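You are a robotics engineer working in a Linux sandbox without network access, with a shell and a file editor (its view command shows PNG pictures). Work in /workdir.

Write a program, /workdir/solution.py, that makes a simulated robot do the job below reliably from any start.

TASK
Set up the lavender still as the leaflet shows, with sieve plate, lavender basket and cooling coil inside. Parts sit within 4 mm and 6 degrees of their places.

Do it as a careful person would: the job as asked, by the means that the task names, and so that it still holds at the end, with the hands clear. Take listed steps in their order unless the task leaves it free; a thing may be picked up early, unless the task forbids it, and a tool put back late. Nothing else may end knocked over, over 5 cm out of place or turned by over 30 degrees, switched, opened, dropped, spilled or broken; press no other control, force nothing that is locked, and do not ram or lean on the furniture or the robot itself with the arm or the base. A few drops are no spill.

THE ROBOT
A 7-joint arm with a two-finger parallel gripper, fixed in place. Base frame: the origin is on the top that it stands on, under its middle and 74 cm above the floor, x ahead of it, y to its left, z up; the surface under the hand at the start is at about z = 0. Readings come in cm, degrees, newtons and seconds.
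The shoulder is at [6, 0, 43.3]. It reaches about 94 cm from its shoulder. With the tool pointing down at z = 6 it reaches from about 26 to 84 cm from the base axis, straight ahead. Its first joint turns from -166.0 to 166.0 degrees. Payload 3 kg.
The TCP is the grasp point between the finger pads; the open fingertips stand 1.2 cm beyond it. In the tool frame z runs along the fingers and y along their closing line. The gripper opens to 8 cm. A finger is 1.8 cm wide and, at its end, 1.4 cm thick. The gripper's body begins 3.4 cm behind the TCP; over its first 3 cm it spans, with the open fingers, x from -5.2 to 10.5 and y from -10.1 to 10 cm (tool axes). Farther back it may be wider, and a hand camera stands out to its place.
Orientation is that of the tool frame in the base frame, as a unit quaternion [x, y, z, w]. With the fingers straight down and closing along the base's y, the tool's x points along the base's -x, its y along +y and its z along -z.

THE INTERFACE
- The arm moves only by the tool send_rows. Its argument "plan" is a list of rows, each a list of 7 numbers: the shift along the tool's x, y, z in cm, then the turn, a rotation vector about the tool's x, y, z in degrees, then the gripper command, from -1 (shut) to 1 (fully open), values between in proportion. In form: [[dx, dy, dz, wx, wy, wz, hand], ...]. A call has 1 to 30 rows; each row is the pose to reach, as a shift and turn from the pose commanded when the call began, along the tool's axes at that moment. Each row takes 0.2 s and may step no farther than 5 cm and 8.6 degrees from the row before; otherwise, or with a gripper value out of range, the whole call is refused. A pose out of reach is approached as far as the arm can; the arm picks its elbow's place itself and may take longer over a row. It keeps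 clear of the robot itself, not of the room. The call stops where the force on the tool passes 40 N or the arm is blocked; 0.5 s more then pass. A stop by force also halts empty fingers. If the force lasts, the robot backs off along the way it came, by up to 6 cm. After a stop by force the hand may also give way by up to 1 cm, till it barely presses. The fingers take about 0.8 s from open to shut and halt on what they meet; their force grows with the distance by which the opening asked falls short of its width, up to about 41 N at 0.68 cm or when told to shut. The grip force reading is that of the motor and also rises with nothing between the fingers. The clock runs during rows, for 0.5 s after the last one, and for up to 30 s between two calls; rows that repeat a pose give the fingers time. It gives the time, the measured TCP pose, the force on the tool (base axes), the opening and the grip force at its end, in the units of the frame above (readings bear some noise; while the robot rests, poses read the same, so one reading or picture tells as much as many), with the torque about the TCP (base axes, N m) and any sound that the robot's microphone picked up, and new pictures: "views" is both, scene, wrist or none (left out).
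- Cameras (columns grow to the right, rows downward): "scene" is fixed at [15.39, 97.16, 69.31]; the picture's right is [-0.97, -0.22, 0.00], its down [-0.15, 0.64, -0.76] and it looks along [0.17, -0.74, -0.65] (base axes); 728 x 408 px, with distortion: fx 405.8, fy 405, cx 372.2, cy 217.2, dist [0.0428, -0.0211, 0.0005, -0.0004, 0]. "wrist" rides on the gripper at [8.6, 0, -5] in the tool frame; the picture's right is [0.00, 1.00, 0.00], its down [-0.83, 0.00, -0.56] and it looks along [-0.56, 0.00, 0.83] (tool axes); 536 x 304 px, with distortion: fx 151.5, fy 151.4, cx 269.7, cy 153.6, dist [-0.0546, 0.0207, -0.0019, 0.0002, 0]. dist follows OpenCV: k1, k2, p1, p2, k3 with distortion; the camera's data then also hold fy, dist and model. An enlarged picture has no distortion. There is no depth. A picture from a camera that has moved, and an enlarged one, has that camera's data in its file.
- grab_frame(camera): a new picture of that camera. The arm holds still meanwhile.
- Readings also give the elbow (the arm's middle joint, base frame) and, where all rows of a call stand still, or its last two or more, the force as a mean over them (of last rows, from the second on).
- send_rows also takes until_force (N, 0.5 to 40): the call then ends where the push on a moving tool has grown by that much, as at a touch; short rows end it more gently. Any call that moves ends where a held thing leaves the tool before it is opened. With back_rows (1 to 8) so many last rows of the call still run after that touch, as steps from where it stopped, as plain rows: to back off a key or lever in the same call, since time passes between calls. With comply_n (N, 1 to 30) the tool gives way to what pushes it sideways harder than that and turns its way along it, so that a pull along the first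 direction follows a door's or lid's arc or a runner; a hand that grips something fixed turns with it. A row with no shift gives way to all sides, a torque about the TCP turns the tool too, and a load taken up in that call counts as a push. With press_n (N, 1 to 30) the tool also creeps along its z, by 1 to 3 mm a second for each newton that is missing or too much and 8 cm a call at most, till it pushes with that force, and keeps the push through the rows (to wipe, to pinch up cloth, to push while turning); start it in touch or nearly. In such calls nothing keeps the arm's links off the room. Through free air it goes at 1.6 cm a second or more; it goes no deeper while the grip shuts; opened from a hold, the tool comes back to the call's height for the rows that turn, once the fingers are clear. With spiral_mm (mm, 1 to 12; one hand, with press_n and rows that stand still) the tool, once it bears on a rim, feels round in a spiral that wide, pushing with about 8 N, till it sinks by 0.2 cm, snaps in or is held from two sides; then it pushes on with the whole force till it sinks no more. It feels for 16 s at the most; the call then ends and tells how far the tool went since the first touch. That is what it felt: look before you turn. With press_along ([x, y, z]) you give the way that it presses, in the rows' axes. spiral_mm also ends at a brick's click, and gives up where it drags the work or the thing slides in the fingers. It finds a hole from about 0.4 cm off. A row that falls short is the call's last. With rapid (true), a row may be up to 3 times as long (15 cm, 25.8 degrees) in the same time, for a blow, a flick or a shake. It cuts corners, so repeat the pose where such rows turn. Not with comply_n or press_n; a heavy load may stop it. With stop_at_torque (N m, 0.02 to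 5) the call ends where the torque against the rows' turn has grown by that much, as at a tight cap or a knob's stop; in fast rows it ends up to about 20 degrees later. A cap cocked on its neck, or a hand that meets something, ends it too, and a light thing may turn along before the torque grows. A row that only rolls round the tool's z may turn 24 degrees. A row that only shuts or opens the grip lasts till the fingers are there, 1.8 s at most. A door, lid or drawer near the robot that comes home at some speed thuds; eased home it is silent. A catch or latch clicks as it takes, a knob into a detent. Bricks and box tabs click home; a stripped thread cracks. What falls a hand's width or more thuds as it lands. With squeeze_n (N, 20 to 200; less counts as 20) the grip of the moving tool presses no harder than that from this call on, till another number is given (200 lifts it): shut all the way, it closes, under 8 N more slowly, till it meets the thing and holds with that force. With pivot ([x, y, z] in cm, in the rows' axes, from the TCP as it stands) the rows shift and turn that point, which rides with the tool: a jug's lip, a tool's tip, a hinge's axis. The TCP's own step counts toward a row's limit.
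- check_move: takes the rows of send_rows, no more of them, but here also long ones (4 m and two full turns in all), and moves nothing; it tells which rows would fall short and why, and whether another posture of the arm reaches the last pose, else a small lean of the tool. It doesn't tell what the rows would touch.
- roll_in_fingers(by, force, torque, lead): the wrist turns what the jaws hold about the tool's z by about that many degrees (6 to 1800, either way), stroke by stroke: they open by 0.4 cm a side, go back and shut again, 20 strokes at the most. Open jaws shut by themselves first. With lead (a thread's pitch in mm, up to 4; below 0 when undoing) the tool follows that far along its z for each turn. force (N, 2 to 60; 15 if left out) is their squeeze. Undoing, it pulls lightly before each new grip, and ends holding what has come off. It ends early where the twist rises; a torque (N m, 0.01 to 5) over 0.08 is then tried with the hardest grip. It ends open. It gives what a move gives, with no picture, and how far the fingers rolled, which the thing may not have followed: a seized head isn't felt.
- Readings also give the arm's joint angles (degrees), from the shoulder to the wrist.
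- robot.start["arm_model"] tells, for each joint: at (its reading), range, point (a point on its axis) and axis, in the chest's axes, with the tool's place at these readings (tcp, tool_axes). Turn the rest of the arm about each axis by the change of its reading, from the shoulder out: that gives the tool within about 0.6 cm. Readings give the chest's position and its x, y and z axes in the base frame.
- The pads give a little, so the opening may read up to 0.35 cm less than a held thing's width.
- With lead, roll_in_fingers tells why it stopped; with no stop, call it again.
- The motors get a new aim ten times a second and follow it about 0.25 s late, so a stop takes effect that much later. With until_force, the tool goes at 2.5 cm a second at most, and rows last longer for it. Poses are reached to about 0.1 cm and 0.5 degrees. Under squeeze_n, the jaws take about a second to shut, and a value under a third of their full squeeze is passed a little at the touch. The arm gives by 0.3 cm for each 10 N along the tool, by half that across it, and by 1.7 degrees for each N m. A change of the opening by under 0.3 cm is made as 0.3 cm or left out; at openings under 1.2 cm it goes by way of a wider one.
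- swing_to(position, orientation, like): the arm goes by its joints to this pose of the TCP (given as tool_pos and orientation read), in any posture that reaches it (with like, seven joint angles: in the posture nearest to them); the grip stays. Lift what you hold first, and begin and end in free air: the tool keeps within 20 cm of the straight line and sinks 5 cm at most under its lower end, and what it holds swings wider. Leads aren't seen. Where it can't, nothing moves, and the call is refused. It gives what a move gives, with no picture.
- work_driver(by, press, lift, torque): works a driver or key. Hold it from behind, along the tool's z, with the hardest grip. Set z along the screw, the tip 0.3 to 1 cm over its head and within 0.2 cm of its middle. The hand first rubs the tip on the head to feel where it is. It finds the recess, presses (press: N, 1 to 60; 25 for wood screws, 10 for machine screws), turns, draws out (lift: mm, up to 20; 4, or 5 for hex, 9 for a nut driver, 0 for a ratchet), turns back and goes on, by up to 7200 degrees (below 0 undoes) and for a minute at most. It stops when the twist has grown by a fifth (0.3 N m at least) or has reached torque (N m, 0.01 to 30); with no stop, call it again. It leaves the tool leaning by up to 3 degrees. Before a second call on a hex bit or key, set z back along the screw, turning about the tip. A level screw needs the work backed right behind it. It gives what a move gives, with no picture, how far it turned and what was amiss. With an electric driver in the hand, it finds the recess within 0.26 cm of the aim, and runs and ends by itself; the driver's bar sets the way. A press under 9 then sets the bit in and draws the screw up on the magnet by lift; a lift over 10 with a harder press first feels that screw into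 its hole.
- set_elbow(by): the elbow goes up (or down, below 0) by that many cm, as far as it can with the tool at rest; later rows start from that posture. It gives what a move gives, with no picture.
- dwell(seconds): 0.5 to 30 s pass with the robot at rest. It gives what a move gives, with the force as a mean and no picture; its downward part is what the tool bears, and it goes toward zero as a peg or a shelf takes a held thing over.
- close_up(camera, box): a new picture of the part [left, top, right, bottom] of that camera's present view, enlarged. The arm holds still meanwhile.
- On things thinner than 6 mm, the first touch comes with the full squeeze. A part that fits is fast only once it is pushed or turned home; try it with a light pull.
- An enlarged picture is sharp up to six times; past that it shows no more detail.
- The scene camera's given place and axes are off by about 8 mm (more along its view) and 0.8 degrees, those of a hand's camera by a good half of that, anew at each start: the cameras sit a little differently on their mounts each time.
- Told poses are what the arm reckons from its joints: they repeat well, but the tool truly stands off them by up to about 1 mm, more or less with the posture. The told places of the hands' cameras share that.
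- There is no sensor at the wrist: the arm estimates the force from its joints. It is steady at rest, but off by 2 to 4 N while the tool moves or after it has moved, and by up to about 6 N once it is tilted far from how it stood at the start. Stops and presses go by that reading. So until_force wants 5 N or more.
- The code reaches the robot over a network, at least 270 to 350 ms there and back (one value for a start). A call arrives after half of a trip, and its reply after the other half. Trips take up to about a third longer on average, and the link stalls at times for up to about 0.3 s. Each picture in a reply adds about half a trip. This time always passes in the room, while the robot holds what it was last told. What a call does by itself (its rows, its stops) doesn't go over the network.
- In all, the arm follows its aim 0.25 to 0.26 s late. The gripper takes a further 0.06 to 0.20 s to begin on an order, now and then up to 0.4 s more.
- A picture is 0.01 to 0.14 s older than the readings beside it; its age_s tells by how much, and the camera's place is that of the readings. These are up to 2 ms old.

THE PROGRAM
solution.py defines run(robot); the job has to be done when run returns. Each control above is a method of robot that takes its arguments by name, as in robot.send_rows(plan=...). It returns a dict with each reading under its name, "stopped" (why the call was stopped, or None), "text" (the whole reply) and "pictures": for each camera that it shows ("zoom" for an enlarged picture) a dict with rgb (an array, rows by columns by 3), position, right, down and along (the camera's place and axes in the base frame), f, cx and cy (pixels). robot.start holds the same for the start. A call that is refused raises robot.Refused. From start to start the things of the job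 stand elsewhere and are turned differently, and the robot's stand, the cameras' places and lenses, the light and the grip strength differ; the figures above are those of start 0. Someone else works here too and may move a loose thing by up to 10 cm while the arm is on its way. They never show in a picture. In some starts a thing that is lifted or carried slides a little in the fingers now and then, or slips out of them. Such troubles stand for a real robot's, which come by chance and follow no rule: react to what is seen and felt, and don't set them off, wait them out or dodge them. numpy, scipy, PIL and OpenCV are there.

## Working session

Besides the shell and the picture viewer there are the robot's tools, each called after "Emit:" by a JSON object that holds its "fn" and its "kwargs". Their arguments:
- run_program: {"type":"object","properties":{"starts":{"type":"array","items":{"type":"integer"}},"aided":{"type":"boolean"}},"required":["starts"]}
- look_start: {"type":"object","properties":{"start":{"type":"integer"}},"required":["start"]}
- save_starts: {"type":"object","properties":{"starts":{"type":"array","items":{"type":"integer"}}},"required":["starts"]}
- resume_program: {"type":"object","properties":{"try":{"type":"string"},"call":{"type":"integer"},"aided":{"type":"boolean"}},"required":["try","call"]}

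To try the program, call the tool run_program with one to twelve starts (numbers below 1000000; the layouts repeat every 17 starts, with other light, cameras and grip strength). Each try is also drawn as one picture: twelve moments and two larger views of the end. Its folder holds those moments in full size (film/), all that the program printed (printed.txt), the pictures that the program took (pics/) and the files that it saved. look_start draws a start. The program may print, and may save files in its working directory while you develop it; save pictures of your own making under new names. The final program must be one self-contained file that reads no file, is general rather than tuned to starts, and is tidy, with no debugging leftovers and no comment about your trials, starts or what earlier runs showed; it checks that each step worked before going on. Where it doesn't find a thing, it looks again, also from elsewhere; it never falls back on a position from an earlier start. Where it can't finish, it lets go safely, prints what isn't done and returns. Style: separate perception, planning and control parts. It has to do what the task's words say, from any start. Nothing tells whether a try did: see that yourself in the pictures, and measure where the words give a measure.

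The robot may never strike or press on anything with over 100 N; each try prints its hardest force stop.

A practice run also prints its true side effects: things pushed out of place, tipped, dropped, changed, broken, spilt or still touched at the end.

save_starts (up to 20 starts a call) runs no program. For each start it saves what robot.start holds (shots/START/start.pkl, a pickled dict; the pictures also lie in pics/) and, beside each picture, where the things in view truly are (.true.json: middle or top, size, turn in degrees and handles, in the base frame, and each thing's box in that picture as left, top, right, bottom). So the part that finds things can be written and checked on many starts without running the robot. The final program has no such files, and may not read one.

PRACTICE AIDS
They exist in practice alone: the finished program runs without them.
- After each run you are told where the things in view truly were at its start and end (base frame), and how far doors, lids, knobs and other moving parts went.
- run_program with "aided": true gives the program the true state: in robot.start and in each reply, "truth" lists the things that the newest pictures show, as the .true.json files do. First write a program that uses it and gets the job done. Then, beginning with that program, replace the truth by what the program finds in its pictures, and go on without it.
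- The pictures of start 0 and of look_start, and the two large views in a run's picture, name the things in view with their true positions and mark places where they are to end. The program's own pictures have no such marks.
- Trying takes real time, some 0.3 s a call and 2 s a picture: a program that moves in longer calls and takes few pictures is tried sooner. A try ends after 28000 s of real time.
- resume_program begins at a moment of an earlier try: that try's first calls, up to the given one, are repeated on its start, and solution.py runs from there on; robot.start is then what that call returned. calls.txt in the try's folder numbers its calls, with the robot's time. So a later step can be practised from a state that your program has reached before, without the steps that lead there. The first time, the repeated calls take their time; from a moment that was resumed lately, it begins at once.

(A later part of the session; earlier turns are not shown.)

```bash
cd /workdir && cat src/h_plan.py
```

```text
# ======================================================================
# Planning: free space, grasps, ways in and out, and paths
# ======================================================================

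TRAVEL_MARGIN = 2.0
JOINT_MARGIN = 4.5
LEAST_ROOM = 0.12
PICK_GAPS, RELEASE_GAPS = (2.0, 1.0), (1.2, 0.7, 0.45)  # how much wider than the part the fingers open
FULL_RESERVE = 1.8  # how far a part in a deep grip can slide down before it leaves the pads
PUSH_GAP = 0.7
COSTLIEST = 35.0
LOOKOUT_HEIGHT = 13.5  # the empty hand comes in above every loose part

Grasp = namedtuple("Grasp", "cost tool width")  # the tool's pose in the part's frame
# The tool's offsets at which it is past a seat's mouth, in free air with the part, and in free air without it.
Route = namedtuple("Route", "mouth loaded empty")
# The part's pose and its depth in the seat there; the way in and out, and the posture in which that way begins.
Visit = namedtuple("Visit", "cost pose depth route joints opening")
Plan = namedtuple("Plan", "cost grasp pick place")
# The tool's pose where a push begins; its way; the offset and posture from which it comes; the part's likely pose after it.
Push = namedtuple("Push", "tool way above joints outcome")


PALM_FIELD, FINGER_FIELD = Field(PALM, 0.2), Field(Body(*fingers_at(0.0).shapes[:3]), 0.08)
HAND_CORNERS = np.concatenate([fingers_at(FULL_OPENING).corners, PALM.corners])


def hand_distance(tool, opening, columns):
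    """How far the hand is from the nearest of the points, which are the columns of an array."""
    back = inverse(tool).astype(np.float32)
    own = back[:3, :3] @ columns + back[:3, 3:]
    palm = PALM_FIELD.nearest(own)
    own[1] = np.abs(own[1]) - opening / 2
    return min(palm, FINGER_FIELD.nearest(own))


def columns_of(points):
    return np.ascontiguousarray(points.T, np.float32)


class Space:
    """The things on the table as clouds of points, with the room that the robot has among them."""

    PLINTH_POINTS = PLINTH.surface(1.2)
    PLINTH_COLUMNS = columns_of(PLINTH_POINTS[PLINTH_POINTS[:, 2] < 60])
    # Balls that cover the arm: the joint whose frame holds the ball, its place in that frame, its radius.
    BALLS = ((2, (4, 0, -12), 7.0), (3, (0, 0, 0), 8.5), (3, (-8, 0, 9), 7.0), (3, (-8, 0, 18), 7.0),
             (4, (0, 4, -11), 7.0), (4, (0, -4, -11), 7.0), (5, (0, 5, 0), 6.5), (5, (0, -5, 0), 6.5),
             (6, (0, 0, -4), 5.5), (6, (0, 0, 1), 5.5))

    def __init__(self, kinematics, things):
        self.kinematics, self.things = kinematics, things
        clouds = [apply(thing.pose, thing.kind.points) for thing in things]
        self.clouds = [columns_of(cloud) for cloud in clouds]
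        self.lows = np.array([cloud.min(axis=0) for cloud in clouds]).reshape(-1, 3)
        self.highs = np.array([cloud.max(axis=0) for cloud in clouds]).reshape(-1, 3)
        self.tree = cKDTree(np.concatenate(clouds + [self.PLINTH_POINTS]))

    def hand_room(self, tool, opening, limit=TRAVEL_MARGIN):
        """The room round the hand; the fingertips may come close to the table, and the robot shuns its plinth."""
        corners = apply(tool, HAND_CORNERS)
        low, high = corners.min(axis=0) - limit, corners.max(axis=0) + limit
        if low[2] + limit < 0.08:
            return 0.0
        room = min(limit, np.min(corners[:, 2] + np.where(HAND_CORNERS[:, 2] > -1, 0.9, -0.3)))
        for k in np.flatnonzero(np.all((self.lows < high) & (self.highs > low), axis=1)):
            room = min(room, hand_distance(tool, opening, self.clouds[k]))
            if room < 0:
                return room
        if low[0] < 16 and low[1] < 23 and high[1] > -14:
            room = min(room, hand_distance(tool, FULL_OPENING, self.PLINTH_COLUMNS) - 0.6)
        return room

    def load_room(self, tool, load, limit=TRAVEL_MARGIN):
        """The room round the points of a held part, which are given in the tool's frame."""
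        points = apply(tool, load)
        return min(limit, points[:, 2].min(), self.tree.query(points, distance_upper_bound=limit)[0].min())

    def clearance(self, points):
        """The room round some points, negative if they reach into a thing."""
        low, high = points.min(axis=0) - TRAVEL_MARGIN, points.max(axis=0) + TRAVEL_MARGIN
        near = [self.things[k] for k in np.flatnonzero(np.all((self.lows < high) & (self.highs > low), axis=1))]
        return min(TRAVEL_MARGIN, PLINTH.distance(points).min(),
                   *(thing.kind.bulk.distance(apply(inverse(thing.pose), points)).min() for thing in near))

    def roominess(self, spots):
        """For each spot of the table, how well the hand could work there."""
        beside = [np.minimum(self.tree.query(spots * (1, 1, 0) + UP * z)[0], most) for z, most in ((1, 9), (8, 14), (17, 14))]
        return np.mean(beside, axis=0) - np.maximum(np.abs(np.hypot(spots[:, 0], spots[:, 1]) - 50) - 13, 0) / 3

    def arm_room(self, joints, limit=TRAVEL_MARGIN):
        frames = self.kinematics.frames(joints)
        centres = np.stack([frames[..., k, :3, :3] @ at + frames[..., k, :3, 3] for k, at, _ in self.BALLS], axis=-2)
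        reach = np.minimum(self.tree.query(centres, distance_upper_bound=10 + limit)[0], centres[..., 2])
        return np.minimum((reach - [radius for _, _, radius in self.BALLS]).min(axis=-1), limit)

    def room(self, tool, opening, load, limit=TRAVEL_MARGIN):
        room = self.hand_room(tool, opening, limit)
        return room if load is None or room <= 0 else self.load_room(tool, load, room)


@functools.lru_cache(maxsize=None)
def grasps_of(kind):
    """The ways to hold a part, the handiest first."""
    found = []
    tilts = [0] + [sign * t for t in (8, 15, 22, 30, 40, 50, 60, 75, 90, 110, 130, 150) for sign in (-1, 1)] + [180]
    for hold, tilt in itertools.product(kind.holds, tilts):
        if hold.blind[0] < tilt < hold.blind[1]:
            continue
        cosine, sine = np.abs(level(tilt)[:2]) + 1e-9
        ahead, behind = (min(reach / cosine, PAD_ASIDE / sine) for reach in (PAD_AHEAD, PAD_BEHIND))
        length = hold.high - hold.low
        for reserve in (0.55, 0.72, *np.arange(0.95, 2.0, 0.25), *np.arange(2.4, length + 0.5, 0.8)):
            overlap = min(reserve, length) - max(reserve - ahead - behind, 0)
            height = hold.high - reserve + ahead if abs(tilt) <= 90 else hold.low + reserve - ahead
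            tool = hold.at @ tool_down((0, 0, height), 0, tilt)
            if overlap > min(0.5, 0.9 * length) and hand_distance(tool, hold.width + 0.6, columns_of(kind.points)) > 0.1:
                above = np.clip((tool[2, 3] - kind.weight[2]) / 2, -1, 1)
                cost = (hold.cost + min(abs(tilt), 90) / 30 + 0.5 * (1 - above) + 2 * max(min(length, 1.5) - overlap, 0)
                        + 6 * max(FULL_RESERVE - reserve, 0) ** 2)
                found.append(Grasp(cost, tool, hold.width))
    return sorted(found, key=lambda grasp: grasp.cost)


def load_of(kind, grasp):
    """Points on the part, in the tool's frame."""
    return apply(inverse(grasp.tool), kind.bulk.surface(1.0))


class Planner:
    """Plans for one part among the other things, from the posture that the arm has now."""

    def __init__(self, kinematics, things, joints, failed=()):
        self.kinematics, self.joints, self.failed = kinematics, np.asarray(joints), failed
        self.space = Space(kinematics, things)

    def distance(self, joints):
        """A cost for the way from the present posture."""
        return np.abs((joints - self.joints) / (400, 300, 300, 300, 300, 300, 300)).sum(axis=-1)

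    def effort(self, joints):
        return self.kinematics.strain(joints) + self.distance(joints)

    def transfer(self, kind, pose, depth, goals):
        """The best grasp with which the part can be taken from `depth` deep in a seat and set at one of the goals."""
        best, bound, patience = None, COSTLIEST, np.inf
        for grasp in grasps_of(kind):
            patience -= 1
            if grasp.cost + 1.0 >= bound or patience < 0:
                break
            pick = self.visit(kind, pose, depth, grasp, bound - grasp.cost, picking=True)
            place = pick and self.placing(kind, goals, grasp, bound - grasp.cost - pick.cost)
            if place:
                best = Plan(grasp.cost + pick.cost + place.cost, grasp, pick, place)
                bound, patience = best.cost - 0.4, 4 * (pick.cost + place.cost) ** 1.5
        return best

    def placing(self, kind, goals, grasp, bound=COSTLIEST):
        """The best way to set the held part at one of the goals: (pose, depth of the seat) pairs, the best first."""
        for goal, depth in goals:
            visit = self.visit(kind, goal, depth, grasp, bound, picking=False)
            if visit:
                return visit
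        return None

    def regrasp_pays(self, kind, plan, goals):
        """Whether a far better grasp than the plan's would do at the goals, if the part stood free on the table."""
        return any(self.placing(kind, goals, grasp, plan.place.cost + 4) for grasp in grasps_of(kind)
                   if grasp.cost < plan.grasp.cost - 5 and apply(grasp.tool, HAND_CORNERS)[:, 2].min() > 0.1)

    def visit(self, kind, pose, depth, grasp, bound, picking):
        """The best way for the hand to take the part from a pose or to leave it there, if it costs under `bound`."""
        poses = kind.spins(pose)
        tools = np.array(poses) @ grasp.tool
        efforts = np.maximum(*(self.kinematics.least_costs(shift(z=rise) @ tools, self.effort) for rise in (0, depth + 2)))
        openings = [min(grasp.width + extra, FULL_OPENING) for extra in (PICK_GAPS if picking else RELEASE_GAPS)]
        queue = [(effort, k, None, None) for k, effort in enumerate(efforts) if tools[k, 2, 2] < 0.3
                 and not any(close(tools[k], other, 1, 12) for other in self.failed)]
        heapq.heapify(queue)
        best, tries = None, 0
        while queue and queue[0][0] < bound - 0.2 and tries < (3 if best else 9):
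            _, k, cost, opening = heapq.heappop(queue)
            if cost is None:
                cost, opening = min((0.5 * n + self.crowding(self.space.hand_room(tools[k], opening, 1.2)), opening)
                                    for n, opening in enumerate(openings))
                heapq.heappush(queue, (efforts[k] + cost, k, cost, opening))
                continue
            tries += 1
            for extra, route in self.routes(kind, poses[k], grasp, depth, opening, LOOKOUT_HEIGHT * picking):
                effort, joints = self.postures_along(tools[k], route, picking)
                if cost + extra + effort < bound:
                    bound = cost + extra + effort
                    best = Visit(bound, poses[k], depth, route, joints, opening)
                if effort < efforts[k] + 0.7:
                    break
        return best

    @staticmethod
    def crowding(room):
        return 3.0 * (1.2 - room) ** 2 if room >= LEAST_ROOM else np.inf

    def routes(self, kind, pose, grasp, depth, opening, height):
        """Ways out to free air, with their costs: up out of the seat or aside, then on upward or at a slant.

        The empty hand goes up to `height`, and a part that might swing down in the fingers gets room to hang."""
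        tool, load = pose @ grasp.tool, load_of(kind, grasp)
        own, free = columns_of(apply(pose, kind.points)), TRAVEL_MARGIN + 0.2
        lever = abs(np.cross(apply(pose, kind.weight) - tool[:3, 3], UP) @ tool[:3, 1])
        hanging = np.linalg.norm(load, axis=1).max() + free if lever > 1.5 else 0.0
        outward = heading(tool[:3, 3] - self.kinematics.shoulder)
        aside = 3.5 * level(heading(np.cross(tool[:3, 1], UP)))
        mouths = [(0.0, UP * (depth + 2.5), min(0.7, self.space.load_room(moved(tool, UP * (depth + 0.8)), load) - 0.2))]
        mouths += [(2.0, UP + side * aside, 0.7) for side in (1, -1) if not depth]
        ways = [(0.0, UP), (0.5, unit(0.3 * UP - tool[:3, 2]))]
        ways += [(0.3 * slant + 0.15 + abs(off) / 200, unit(UP + slant * level(outward + off)))
                 for off in (0, -25, 25, -50, 50) for slant in (0.5, 1.0, 1.7)]
        for (first, mouth, least), (then, way) in itertools.product(mouths, sorted(ways, key=lambda way: way[0])):
            offsets = [*np.linspace(0 * mouth, mouth, int(np.linalg.norm(mouth)) + 2)[1:], *np.outer(range(1, 20), way) + mouth]
            tightest, loaded = 1.2, None
            for offset in offsets:
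                there = moved(tool, offset)
                room, beside = self.space.hand_room(there, opening, free + 0.1), hand_distance(there, opening, own)
                tightest = min(tightest, room)
                if room < LEAST_ROOM or beside < 0.05:
                    break
                if offset[2] < depth + 0.8:
                    continue
                carried = self.space.load_room(there, load, free + 0.1)
                if carried < least:
                    break
                if loaded is None and offset[2] >= mouth[2] and min(room, carried) > free and there[2, 3] > hanging:
                    loaded = offset
                if loaded is not None and min(room, beside) > free and offset[2] > max(5.0, height - tool[2, 3]):
                    yield first + then + self.crowding(tightest) / 3, Route(mouth, loaded, offset)
                    break

    def postures_along(self, spot, route, picking):
        """The cost of the arm's postures along a route from a tool pose, and the posture in which to come in."""
        kinematics, outside = self.kinematics, moved(spot, route.empty)
        inner, outer = kinematics.postures(spot), kinematics.postures(outside)
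        if not len(inner) or not len(outer):
            return np.inf, None
        hard = kinematics.strain(inner)[:, None] + np.maximum(np.abs(inner[:, None] - outer).max(axis=2) - 30, 0) / 10

        def nearest(joints):
            return np.argmin(np.abs(joints[:, None, 3:] - outer[:, 3:]).max(axis=2)
                             + 0.1 * np.abs(joints[:, None, 2] - outer[:, 2]), axis=1)

        def cost(joints):
            own = kinematics.strain(joints)
            return np.maximum(own, hard.min(axis=0)[nearest(joints)]) + 0.2 * own + self.distance(joints)

        joints = kinematics.best(outside, cost)
        within = inner[hard[:, nearest(joints[None])[0]].argmin()]
        entry = joints if picking else kinematics.nearest(moved(spot, route.loaded), joints)
        if entry is None or self.space.arm_room(within) < 1.0 or not self.can_swing_to(entry):
            return np.inf, None
        return cost(joints[None])[0], entry

    def can_swing_to(self, joints):
        return self.kinematics.margin(joints) > JOINT_MARGIN and self.space.arm_room(joints) >= TRAVEL_MARGIN

    def parking(self, kind, avoid):
        """Goals on the roomiest spots of the table for setting a part down, in order to take it anew."""
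        spots = np.array([level(a) * r for a in range(-80, 81, 4) for r in range(38, 63, 3)])
        merit = self.space.roominess(spots) - np.linalg.norm(spots - avoid, axis=1) / 30
        merit[np.linalg.norm(spots - avoid, axis=1) < 8] = -np.inf
        chosen = []
        for spot in spots[np.argsort(-merit)]:
            if len(chosen) < 2 and all(np.linalg.norm(spot - other) > 10 for other in chosen):
                chosen.append(spot)
        tilts = (0, *kind.rests[:1]) if kind.foot > 0.5 and kind.period < 360 else kind.rests[:1]
        return [(moved(pose, spot), 0.0) for tilt in tilts for spot in chosen for pose in kind.attitudes(tilt, 60)]

    def nudge(self, kind, pose):
        """The push with the shut fingers that leaves the most room for taking a part, or None."""
        points, weight = apply(pose, kind.points), apply(pose, kind.weight)
        flat = (points - weight) * (1, 1, 0)
        spread = np.sum(flat ** 2, axis=1).mean()
        hands = [(spin @ grasp.tool, min(grasp.width + 1, FULL_OPENING)) for grasp in grasps_of(kind)
                 if grasp.cost < grasps_of(kind)[0].cost + 5 for spin in kind.spins(pose)]
        hands = [hand for hand in hands if hand[0][2, 2] < -0.5 and apply(hand[0], HAND_CORNERS)[:, 2].min() > 0.1]
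        hands = hands[::len(hands) // 150 + 1]

        def motion(lever, way):
            share = spread / (spread + lever @ lever)
            return nudged(np.eye(4), (*way * share, 0, 0, math.degrees(np.cross(lever, way)[2] * share / spread)), weight)

        def merit(lever, way):
            move = motion(lever, way)
            access = max([0.0] + [self.space.hand_room(move @ tool, opening) for tool, opening in hands])
            return 3 * access + self.space.roominess(apply(move, [weight]))[0] - np.linalg.norm(way) / 10

        trials = [(np.zeros(3), level(a) * length) for a in range(0, 360, 15) for length in (3, 6, 9, 12)]
        trials += [(level(a + side) * (extent - inset), level(a) * length) for a in range(0, 360, 15) for side in (90, -90)
                   for length in (2, 3.5) for inset in (1.2, 2.8) if (extent := np.max(flat @ level(a + side))) > 4.5]
        least, now = min(0.5, self.space.clearance(points) - 0.15), merit(*np.zeros((2, 3)))
        rated = [(merit(lever, way), lever, way) for lever, way in trials
                 if all(self.space.clearance(apply(motion(lever, k / 6 * way), points[::3])) > least for k in range(1, 7))]
        pushes = (self.pushing(columns_of(points), weight + lever, way, motion(lever, way) @ pose)
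                  for rating, lever, way in sorted(rated, key=lambda entry: -entry[0]) if rating > now)
        return next(filter(None, pushes), None)

    def pushing(self, own, aim, way, outcome):
        """How the hand can push the points of a part along a way through the point `aim`; or None."""
        ahead, room = unit(way), self.space.hand_room
        stroke = way + PUSH_GAP * ahead
        for height, tilt, yaw in itertools.product((-0.5, 0.5, 1.3, 2.1), (0, -13, 13, -26, 26), range(0, 360, 15)):
            tools = (tool_down(aim + UP * height - back * ahead, heading(way) + yaw, tilt) for back in np.arange(10, 0, -0.2))
            tool = next((tool for tool in tools if hand_distance(tool, 0, own) < PUSH_GAP), None)
            if (tool is None or PALM_FIELD.nearest(columns_of(apply(inverse(tool), own.T))) < 1.1
                    or hand_distance(moved(tool, PUSH_GAP * ahead), 0, own) > 0.1
                    or any(room(moved(tool, share * stroke), 0) < 0.4 for share in np.linspace(0, 1, 10))
                    or any(close(tool, other, 1, 12) for other in self.failed)):
                continue
            for above in (rise * direction for rise in (LOOKOUT_HEIGHT, 24) for direction in (UP, -tool[:3, 2])):
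                down, up = ([moved(tool, end + share * above) for share in np.linspace(0, 1, 20)] for end in (0, stroke))
                if (all(room(there, 0) > 0.4 for there in down + up) and all(hand_distance(there, 0, own) > 0.25 for there in down)
                        and room(down[-1], FULL_OPENING) >= TRAVEL_MARGIN and room(up[-1], FULL_OPENING) > 1
                        and self.kinematics.least_costs(down[::19] + up[::19], self.kinematics.strain).max() < 4):
                    return Push(tool, stroke, above, self.kinematics.best(down[-1], self.effort), outcome)
        return None

    def lookout(self, point, distance, yaws):
        """The handiest posture from which the camera sees a point, facing one of these ways; or None."""
        tools = [tool_down((0, 0, 0), yaw, tilt) for yaw in yaws for tilt in (0, -15, 15, -30)]
        tools = [moved(tool, point - apply(tool, LENS + distance * CLEAR_SIGHT)) for tool in tools]
        efforts = self.kinematics.least_costs(tools, self.effort) + np.tile((0, 0.2, 0.2, 0.5), len(yaws))
        for k in np.argsort(efforts)[:np.sum(efforts < 8)]:
            if self.space.hand_room(tools[k], FULL_OPENING, 2.8) >= 2.8:
                joints = self.kinematics.best(tools[k], self.effort)
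                if joints is not None and self.can_swing_to(joints):
                    return joints
        return None


class Router:
    """Finds ways for the arm through free air, from its present posture, with the points of a held part if any."""

    SWEEP = np.array([0.6, 0.6, 0.3, 0.5, 0.25, 0.25, 0.12])  # about how far a degree of each joint moves the hand
    STRIDE = np.array([10, 12, 10, 7, 20, 14, 25])

    def __init__(self, space, joints, opening, load):
        self.space, self.kinematics, self.joints, self.opening, self.load = space, space.kinematics, joints, opening, load
        self.tool = self.kinematics.tool(joints)
        self.room_here = space.room(self.tool, opening, load)

    def path(self, goal):
        """Postures through which the arm can swing to the posture `goal`, or None."""
        if self.free(self.joints, goal):
            return [goal]
        free = functools.lru_cache(None)(lambda first, last: self.free(np.array(first), np.array(last)))
        ends = [self.escapes(self.joints), self.escapes(goal)]
        for (_, first), (_, last) in sorted(itertools.product(*ends), key=lambda pair: pair[0][0] + pair[1][0]):
            stops = [tuple(posture) for posture in (self.joints, first, last, goal)]
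            if free(*stops[:2]) and free(*stops[2:]) and free(*stops[1:3]):
                return self.shortened([self.joints, first, last, goal])
        return self.detour(goal)

    def escapes(self, joints):
        """The posture itself and others above it, with their costs."""
        tool, found = self.kinematics.tool(joints), [(0.0, joints)]
        outward = level(heading(tool[:3, 3] - self.kinematics.shoulder))
        for rise, out in itertools.product((0, 5, 10, 16, 23, 32, 42), (0, -9, 9, -20, 18)):
            if (rise or out) and tool[2, 3] + rise < 62:
                other = self.kinematics.nearest(moved(tool, rise * UP + out * outward), joints, 40)
                if other is not None and self.kinematics.margin(other) > JOINT_MARGIN:
                    found.append((rise + abs(out) / 2 + np.abs(other - joints).max() / 20, other))
        return found

    def detour(self, goal, rounds=900):
        """Grow random chains of postures from both ends, favouring high ones, till two of them can be joined."""
        random = np.random.default_rng(0)
        trees = [[self.joints]], [[goal]]
        for k in range(rounds):
            own, other = trees[k % 2], trees[1 - k % 2]
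            heights = np.minimum(self.kinematics.tool(np.array([chain[-1] for chain in own]))[:, 2, 3], 50)
            chain = own[np.argmax(heights + random.gumbel(size=len(own)) * 6)]
            posture = np.clip(chain[-1] + random.normal(size=7) * self.STRIDE * random.uniform(0.3, 1.3),
                              self.kinematics.low + JOINT_MARGIN, self.kinematics.high - JOINT_MARGIN)
            if self.free(chain[-1], posture):
                own.append(chain + [posture])
                for near in sorted(other, key=lambda end: np.abs(end[-1] - posture) @ self.SWEEP)[:2]:
                    if self.free(posture, near[-1]):
                        return self.shortened((own[-1] + near[::-1])[::-1 if k % 2 else 1])
        return None

    def shortened(self, stops):
        """The stops after the first, without those that can be skipped."""
        if len(stops) == 1:
            return []
        k = next(k for k in range(len(stops) - 1, 0, -1) if k == 1 or self.free(stops[0], stops[k]))
        return [stops[k]] * bool(np.any(stops[k] != stops[0])) + self.shortened(stops[k:])

    def free(self, first, last):
        """Whether the joints can go straight from one posture to the other; less room will do near a tight start."""
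        count = int(np.abs(last - first) @ self.SWEEP / 1.2) + 2
        joints = np.linspace(first, last, count)
        tools = self.kinematics.tool(joints)
        gone = np.linalg.norm(tools[:, :3, 3] - self.tool[:3, 3], axis=1)
        needed = np.minimum(TRAVEL_MARGIN, self.room_here - 0.2 + gone / 8) - 0.01
        order = sorted(range(count), key=lambda k: (k % 8 > 0, k % 2))
        return bool(np.all(tools[:, 2, 2] < 0.4)
                    and all(self.space.room(tools[k], self.opening, self.load) >= needed[k] for k in order)
                    and np.all(self.space.arm_room(joints) >= needed - 1.0))
```

```bash
cd /workdir && cat src/k_job.py src/i_arm.py
```

```text
# ======================================================================
# Control: the job
# ======================================================================

class Assembler:
    """Takes the parts one by one to their seats."""

    SQUEEZE = 45.0
    MOST_STEPS = 20

    def __init__(self, robot):
        self.scout = Scout(robot)
        self.arm, self.eyes, self.scene = self.scout.arm, self.scout.eyes, self.scout.scene
        self.grasp = self.intended = None  # how the part sits in the fingers, and how it was meant to
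        self.aim = None  # the tool pose that the hand is making for
        self.parked = []
        self.way_out = []  # tool poses that lead back to free air

    def assemble(self):
        self.scout.survey()
        for part in self.scene.parts:
            try:
                self.install(part)
            except Trouble:
                self.let_go(part)
                raise
        self.inspect()

    def install(self, part):
        """Seat a part; after a mishap, look what has become of it and try anew."""
        lost, missed = part.pose is None, []
        self.scout.failed.clear()
        for _ in range(self.MOST_STEPS):
            try:
                self.back_out()
                if lost and not self.scout.find(part):
                    break
                lost = False
                if not part.seated:
                    self.step(part)
                if part.seated:
                    return
            except Trouble as trouble:
                print(f"{part.name}: {trouble}")
                lost = lost or isinstance(trouble, Lost)
                if isinstance(trouble, Slipped):
                    self.note_fall(part)
                elif self.aim is not None:
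                    if isinstance(trouble, Blocked) or any(close(self.aim, aim, 1, 12) for aim in missed):
                        self.scout.failed.append(self.aim)
                    missed.append(self.aim)
                self.aim = None
        raise Trouble(f"the {part.name} " + ("is not to be seen" if part.pose is None else "could not be seated"))

    def step(self, part):
        """Do what comes next for a part: set it down, take it, or make room for the hand."""
        if self.grasp is not None:
            self.place(part)
        elif plan := self.approach(part):
            self.pick(part, plan)
        else:
            self.nudge(part)

    def note_fall(self, part):
        """Expect a part that has left the fingers right below them."""
        part.pose, self.grasp = self.arm.tool @ inverse(self.grasp.tool), None
        seat = part.kind.spun(self.scene.seat_of(part), part.pose)
        drop = corners_of(part)[:, 2].min() - ground_under(part.middle, self.scene.things())
        part.pose = seat if math.dist(part.pose[:2, 3], seat[:2, 3]) < 2.5 else moved(part.pose, -UP * drop)

    def back_out(self):
        while self.way_out:
            if not close(self.arm.tool, self.way_out[0], 0.15, 1.0):
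                self.arm.slide(self.way_out[0], touch=20.0)
            self.way_out.pop(0)

    def creep(self, target):
        """Slide to a tool pose, and stop at a touch."""
        if not close(self.arm.tool, target, 0.06, 0.5):
            reachable = close(self.arm.tool, target, 1.0, 3.0) or self.arm.can_slide(target)
            if not (reachable and self.arm.slide(target, touch=9.0)):
                raise Blocked("the hand's way is blocked")

    # ---- picking ----

    def plan(self, part):
        """A plan that takes the part to its seat, or else to a place where it can be gripped better; or None."""
        planner, kind, depth = self.scout.planner(part), part.kind, self.scene.depth_of(part)
        goals = [(self.scene.seat_of(part), kind.depth)]
        direct = planner.transfer(kind, part.pose, depth, goals)
        if direct is None and self.parked.count(part) > 1 and self.scout.failed:
            self.scout.failed.clear()
            return self.plan(part)
        if direct and (part in self.parked or not planner.regrasp_pays(kind, direct, goals)):
            return direct
        return planner.transfer(kind, part.pose, depth, self.parking(planner, part)) or direct

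    def parking(self, planner, part):
        holes = [(hole, HOLE_DEPTH) for hole in self.scene.holes_for(part.kind)]
        return holes + planner.parking(part.kind, part.middle)

    def approach(self, part):
        """Bring the hand over the part, planning anew as long as things there are found to have moved."""
        for _ in range(4):
            plan, near = self.plan(part), self.scene.loose_near(part, 25.0)
            if plan is None:
                return None
            before = {thing: thing.pose for thing in [part, *near]}
            self.aim = plan.pick.pose @ plan.grasp.tool
            self.arm.open(min(self.arm.asked, plan.pick.opening))
            self.scout.travel(plan.pick.joints)
            self.arm.open(plan.pick.opening)
            wide = self.eyes.tile()
            self.scene.refresh([wide], near)
            if self.scene.refit([self.eyes.on(corners_of(part), 2.0)], part) < PLAUSIBLE:
                if not self.scene.follow([wide], part):
                    raise Lost("it is not where it was")
            elif all(thing.kind.alike(thing.pose, pose, 0.7, 6) for thing, pose in before.items()):
                return plan
        raise Trouble("things keep moving")

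    def nudge(self, part):
        """Make sure that a part which cannot be taken lies as it seems to; if so, push it to a roomier place."""
        arm, seemed = self.arm, part.pose
        if not self.scout.verify(part, [seemed]):
            raise Lost("it is not where it was")
        if part.seated or not part.kind.alike(seemed, part.pose, 0.7, 6):
            return
        push = self.scout.planner(part).nudge(part.kind, part.pose)
        if push is None:
            self.scout.failed.clear()
            raise Trouble("there is no way to get at it")
        self.aim, seen = push.tool, part.pose
        self.scout.travel(push.joints)
        self.scene.refresh([self.eyes.tile()], [part, *self.scene.loose_near(part, 25.0)])
        if not part.kind.alike(seen, part.pose, 0.7, 6):
            raise Trouble("it has moved")
        arm.open(0.0)
        self.way_out = [moved(push.tool, push.above)]
        self.creep(push.tool)
        arm.slide(moved(push.tool, push.way), 2.0, 9.0)
        part.pose = between(part.pose, push.outcome, gap(arm.tool, push.tool)[0] / np.linalg.norm(push.way))
        self.way_out = [moved(arm.tool, offset - unit(push.way)) for offset in (0, push.above)]
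        raise Lost("it had to be pushed to where the hand has room")

    def pick(self, part, plan):
        grasp, visit, route = plan.grasp, plan.pick, plan.pick.route

        def spot(offset):
            return moved(part.kind.spun(part.pose, visit.pose) @ grasp.tool, offset)

        self.way_out = [spot(route.empty)]
        self.creep(spot(route.mouth))
        seen, views = part.pose, [self.eyes.on(corners_of(part))]
        if self.scene.search(views, part).share_in_view(part.kind, seen) > 0.5:
            if self.scene.refit(views, part) < FAINT or not part.kind.alike(seen, part.pose, 0.7, 6):
                raise Trouble("it is not under the hand")
        self.way_out = [spot(route.mouth), spot(route.empty)]
        self.creep(spot(route.mouth))
        self.creep(spot(0))
        if not self.arm.grip(grasp.width, self.SQUEEZE):
            self.arm.open(visit.opening)
            raise Lost("the fingers did not get hold of it")
        self.grasp = self.intended = grasp
        self.way_out = [spot(route.mouth), spot(route.loaded)]
        self.back_out()

    # ---- placing ----

    def observe(self, part, supports=(), expected=0.4):
        """Measure how the part sits in the fingers, and where the things are that it is to stand on.

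        Tells whether the first of those things is seen."""
        scene, tool = self.scene, self.arm.tool
        part.pose = tool @ inverse(self.grasp.tool)
        mouths = [corners[corners[:, 2] > corners[:, 2].max() - 3] for corners in map(corners_of, supports)
                  if np.ptp(corners[:, :2], axis=0).max() < 20]
        if supports:
            mouths.append(apply(scene.seat_of(part), part.kind.body.corners))
        views = [self.eyes.on(np.concatenate([corners_of(part), *mouths]))]
        find = scene.search(views, part).in_hand(part.kind, part.pose, tool, expected)
        if find.score < min(expected, PLAUSIBLE):
            wide = scene.search([self.eyes.tile()], part).swung(part.kind, part.pose, tool)
            find = simplest_of([find, wide], 0.8)
        part.pose = find.pose
        self.grasp = self.grasp._replace(tool=inverse(part.pose) @ tool)
        return all([scene.touch_up(views, thing) for thing in supports][:1])

    def place(self, part):
        """Set the held part in its seat; where the grasp is not fit for that, put it down to take it anew."""
        regripped = abs(self.arm.opening - self.grasp.width) > 0.45
        if regripped:
            self.grasp = self.grasp._replace(width=self.arm.opening + 0.1)
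        self.observe(part, expected=1.0 if regripped else 0.4)
        goals = [(self.scene.seat_of(part), part.kind.depth)]
        visit = self.scout.planner(part).placing(part.kind, goals, self.grasp_for_planning())
        if visit is None:
            self.park(part)
            return
        self.insert(part, visit, self.scene.supports(part))
        if not self.scene.sits([self.eyes.on(corners_of(part), 2.0)], part):
            raise Lost("it is not clearly seen in its seat")

    def park(self, part):
        planner = self.scout.planner(part)
        visit = planner.placing(part.kind, self.parking(planner, part), self.grasp_for_planning())
        if visit is None:
            raise Trouble("there is no place to put it")
        self.insert(part, visit, [])
        self.parked.append(part)

    def grasp_for_planning(self):
        """The grasp as it was meant, unless it has come out otherwise by more than the plans allow for."""
        same = self.grasp.width == self.intended.width and close(self.grasp.tool, self.intended.tool, 0.35, 4)
        return self.intended if same else self.grasp

    def insert(self, part, visit, supports):
        """Carry the part to its goal, line it up at the mouth, lower it and let go."""
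        arm, scene, route = self.arm, self.scene, visit.route

        def spot(offset):
            goal = scene.seat_of(part) if supports else visit.pose
            return moved(part.kind.spun(goal, visit.pose) @ self.grasp.tool, offset)

        self.aim = visit.pose @ self.grasp_for_planning().tool
        self.scout.travel(visit.joints, part, load_of(part.kind, self.grasp))
        planned = spot(0)
        if not self.observe(part, supports):
            scene.refresh([self.eyes.tile()], [scene.stand])
        if not close(planned, spot(0), 0.8, 6):
            raise Trouble("it has moved in the fingers, or its seat has")
        self.way_out = [spot(route.loaded)]
        self.creep(spot(route.loaded))
        self.creep(spot(route.mouth))
        self.way_out = [spot(route.mouth), spot(route.loaded)]
        for height in [visit.depth + 0.7] + [1.2] * (visit.depth > 3):
            for _ in range(3):
                self.creep(spot(UP * height))
                self.observe(part, supports, 0.0)
                if close(arm.tool, spot(UP * height), 0.12, 1.5):
                    break
        self.lower(part, spot)
        self.way_out = [moved(arm.tool, route.mouth), moved(arm.tool, route.empty)]
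        arm.open(visit.opening)
        self.grasp = None
        self.back_out()

    def lower(self, part, spot):
        """Lower the part till it bears on something; if that is not yet its seat, feel for the way in."""
        for push in (lambda: self.arm.slide(spot(UP * -0.35), 1.2, 8.0), lambda: self.arm.feel_in(14.0)):
            push()
            self.observe(part, expected=0.0)
            short = self.arm.tool[2, 3] - spot(0)[2, 3]
            if short < 0.35:
                return
        raise Trouble(f"it stopped {short:.1f} cm short of its seat")

    # ---- ending ----

    def inspect(self):
        """Look the still over from all sides; a part that shows there but not in its seat no longer counts as seated."""
        scene = self.scene
        views = self.scout.views_round(scene.named["short column"], (32, 32, 32), 14.0)
        for part in scene.parts:
            if scene.search(views, part).share_in_view(part.kind, part.pose) > 0.7:
                scene.sits(views, part)

    def let_go(self, part):
        """Put down what is held, and take the hand away."""
        with contextlib.suppress(Trouble):
            self.back_out()
            if self.grasp is not None:
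                self.scout.failed.clear()
                self.park(part)
        with contextlib.suppress(Trouble):
            if self.arm.held_width is not None:
                self.way_out.insert(0, self.arm.tool)
                self.arm.slide(moved(self.arm.tool, -UP * self.arm.tool[2, 3]), touch=8.0)
                self.arm.open(min(self.arm.opening + 1.2, FULL_OPENING))
            self.back_out()
            self.arm.slide(moved(self.arm.tool, UP * 6.0))


def run(robot):
    assembler = Assembler(robot)
    try:
        assembler.assemble()
    except (Trouble, robot.Refused) as trouble:
        print(f"Stopped: {trouble}.")
    undone = [part.name for part in assembler.scene.parts if not part.seated]
    print(f"Not in place: {', '.join(undone)}." if undone else "The still is set up.")
# ======================================================================
# Control: the arm and the gripper
# ======================================================================

class Trouble(Exception):
    """A step did not go as planned."""


class Blocked(Trouble):
    """The hand cannot get where it was to go."""


class Lost(Trouble):
    """The part is not where it was thought to be."""


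class Slipped(Lost):
    """The held part has left the fingers."""


class Arm:
    """Moves the robot and keeps its latest readings."""

    ROW_TIME, MOST_ROWS = 0.2, 30
    SHUT = 0.12  # at a smaller opening there is nothing between the fingers
    HOP = np.array([45, 40, 45, 45, 60, 45, 100])

    def __init__(self, robot):
        self.robot, self.kinematics = robot, Kinematics(robot.start)
        self.asked, self.held_width = FULL_OPENING, None
        self.read(robot.start)

    def read(self, reply):
        self.tool = frame(reply["tool_pos"], Rotation.from_quat(reply["orientation"]).as_matrix())
        self.joints, self.opening = np.array(reply["joint angles"], float), float(reply["gripper_width"])
        self.force = np.array(reply["force"], float)
        if self.held_width is not None and (self.opening < self.held_width - min(0.6 * self.held_width, 1.2)
                                            or "left the tool" in str(reply["stopped"])):
            self.catch()
        return reply["stopped"]

    def catch(self):
        """After a slip, shut the fingers to learn whether they still hold some of the part."""
        self.held_width = None
        self.read(self.robot.send_rows(plan=self.rows_to(self.tool, 8), views="none"))
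        if self.opening < self.SHUT:
            raise Slipped("it has left the fingers")
        self.held_width = self.opening
        raise Trouble("it has slid in the fingers")

    def rows_to(self, target, count):
        """Rows that lead straight from the measured pose to the target."""
        steps = [between(np.eye(4), inverse(self.tool) @ target, (k + 1) / count) for k in range(count)]
        return [[*map(float, T[:3, 3]), *map(float, vector_of(T[:3, :3])), self.asked / 4 - 1] for T in steps]

    def slide(self, target, speed=2.5, touch=12.0):
        """Move in a straight line, in cm a second, till the push grows by `touch`. Tells whether the way was free."""
        while True:
            distance, angle = gap(self.tool, target)
            count = max(1, math.ceil(max(distance / speed, angle / (5 * speed)) / self.ROW_TIME))
            guard = {} if touch is None else {"until_force": touch}
            if self.read(self.robot.send_rows(plan=self.rows_to(target, count)[:self.MOST_ROWS], views="none", **guard)):
                return False
            left, askew = gap(self.tool, target)
            if count <= self.MOST_ROWS:
                return left < 0.6 and askew < 2.5
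            if left + askew / 5 > distance + angle / 5 - speed:
                return False

    def can_slide(self, target):
        """Ask the robot whether it would get there in a straight line."""
        return "every row is in reach" in self.robot.check_move(plan=self.rows_to(target, 1))["text"]

    def feel_in(self, force):
        """Bear down on a rim and feel round for the way in."""
        self.read(self.robot.send_rows(plan=self.rows_to(self.tool, 5), press_n=force, spiral_mm=4,
                                       press_along=(-self.tool[2, :3]).tolist(), views="none"))

    def swing(self, joints, halvings=2):
        """Go straight in the joints, in hops that the robot takes as they are."""
        hops = math.ceil(np.max(np.abs(joints - self.joints) / self.HOP) - 1e-6)
        for posture in np.linspace(self.joints, joints, max(hops, 1) + 1)[1:]:
            self.hop(posture, halvings)

    def hop(self, joints, halvings):
        tool = self.kinematics.tool(joints)
        try:
            reply = self.robot.swing_to(position=tool[:3, 3].tolist(), like=joints.tolist(),
                                        orientation=Rotation.from_matrix(tool[:3, :3]).as_quat().tolist())
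        except self.robot.Refused as refusal:
            if not halvings:
                raise Blocked(f"a swing was refused: {refusal}") from None
            self.hop((self.joints + joints) / 2, halvings - 1)
            self.hop(joints, halvings - 1)
            return
        stopped = self.read(reply)
        if stopped:
            raise Blocked(f"a swing was stopped: {stopped}")

    def fingers(self, opening, **options):
        self.asked = float(opening)
        self.read(self.robot.send_rows(plan=self.rows_to(self.tool, 1), views="none", **options))

    def open(self, opening):
        self.held_width = None
        if abs(opening - self.asked) > 0.05:
            self.fingers(opening)

    def grip(self, width, squeeze):
        """Shut the fingers; tells whether they hold something of about this width."""
        self.fingers(0.0, squeeze_n=squeeze)
        if abs(self.opening - width) < 0.45:
            self.held_width = self.opening
        return self.held_width is not None


class Eyes:
    """Takes enlarged pictures with the hand camera."""

    SHARPNESS = 22.0  # pixels to a centimetre

    def __init__(self, robot, arm, optics):
        self.robot, self.arm, self.optics = robot, arm, optics
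        picture = robot.start["pictures"]["wrist"]
        self.lens = inverse(arm.tool) @ View(picture, optics, arm.tool, arm.opening).told
        self.matrix = np.array([[picture["f"], 0, picture["cx"]], [0, picture["fy"], picture["cy"]], [0, 0, 1.0]])
        self.distortion, self.size = np.array(picture["dist"], float), np.array(picture["rgb"].shape[1::-1])

    def tile(self, middle=(0.5, 0.5), zoom=1.0):
        """The piece of the picture round `middle`, which is given in shares of its width and height."""
        corner = np.clip(np.subtract(middle, 0.5 / zoom), 0, 1 - 1 / zoom)
        box = (np.array([corner, corner + 1 / zoom]) * self.size).round().astype(int).ravel().tolist()
        picture = self.robot.close_up(camera="wrist", box=box)["pictures"]["zoom"]
        return View(picture, self.optics, self.arm.tool, self.arm.opening)

    def on(self, points, margin=1.0):
        """A view that takes in the points with a margin."""
        seen = apply(inverse(self.arm.tool @ self.lens @ self.optics.mount), points)
        seen[:, 2] = np.maximum(seen[:, 2], np.maximum(np.abs(seen[:, 0]) / 2, np.abs(seen[:, 1]) / 1.2))
        pixels = cv2.projectPoints(seen, np.zeros(3), np.zeros(3), self.matrix, self.distortion)[0][:, 0]
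        scale = self.matrix[0, 0] / np.linalg.norm(seen.mean(axis=0))
        low, high = pixels.min(axis=0) - margin * scale, pixels.max(axis=0) + margin * scale
        low, high = np.clip([low, high], 0, self.size)
        nearest = self.matrix[0, 0] / np.linalg.norm(seen, axis=1).min()
        zoom = min(self.SHARPNESS / max(scale, nearest / 1.25), *(self.size / np.maximum(high - low, 1)))
        return self.tile((low + high) / 2 / self.size, np.clip(zoom, 1, 6))
```

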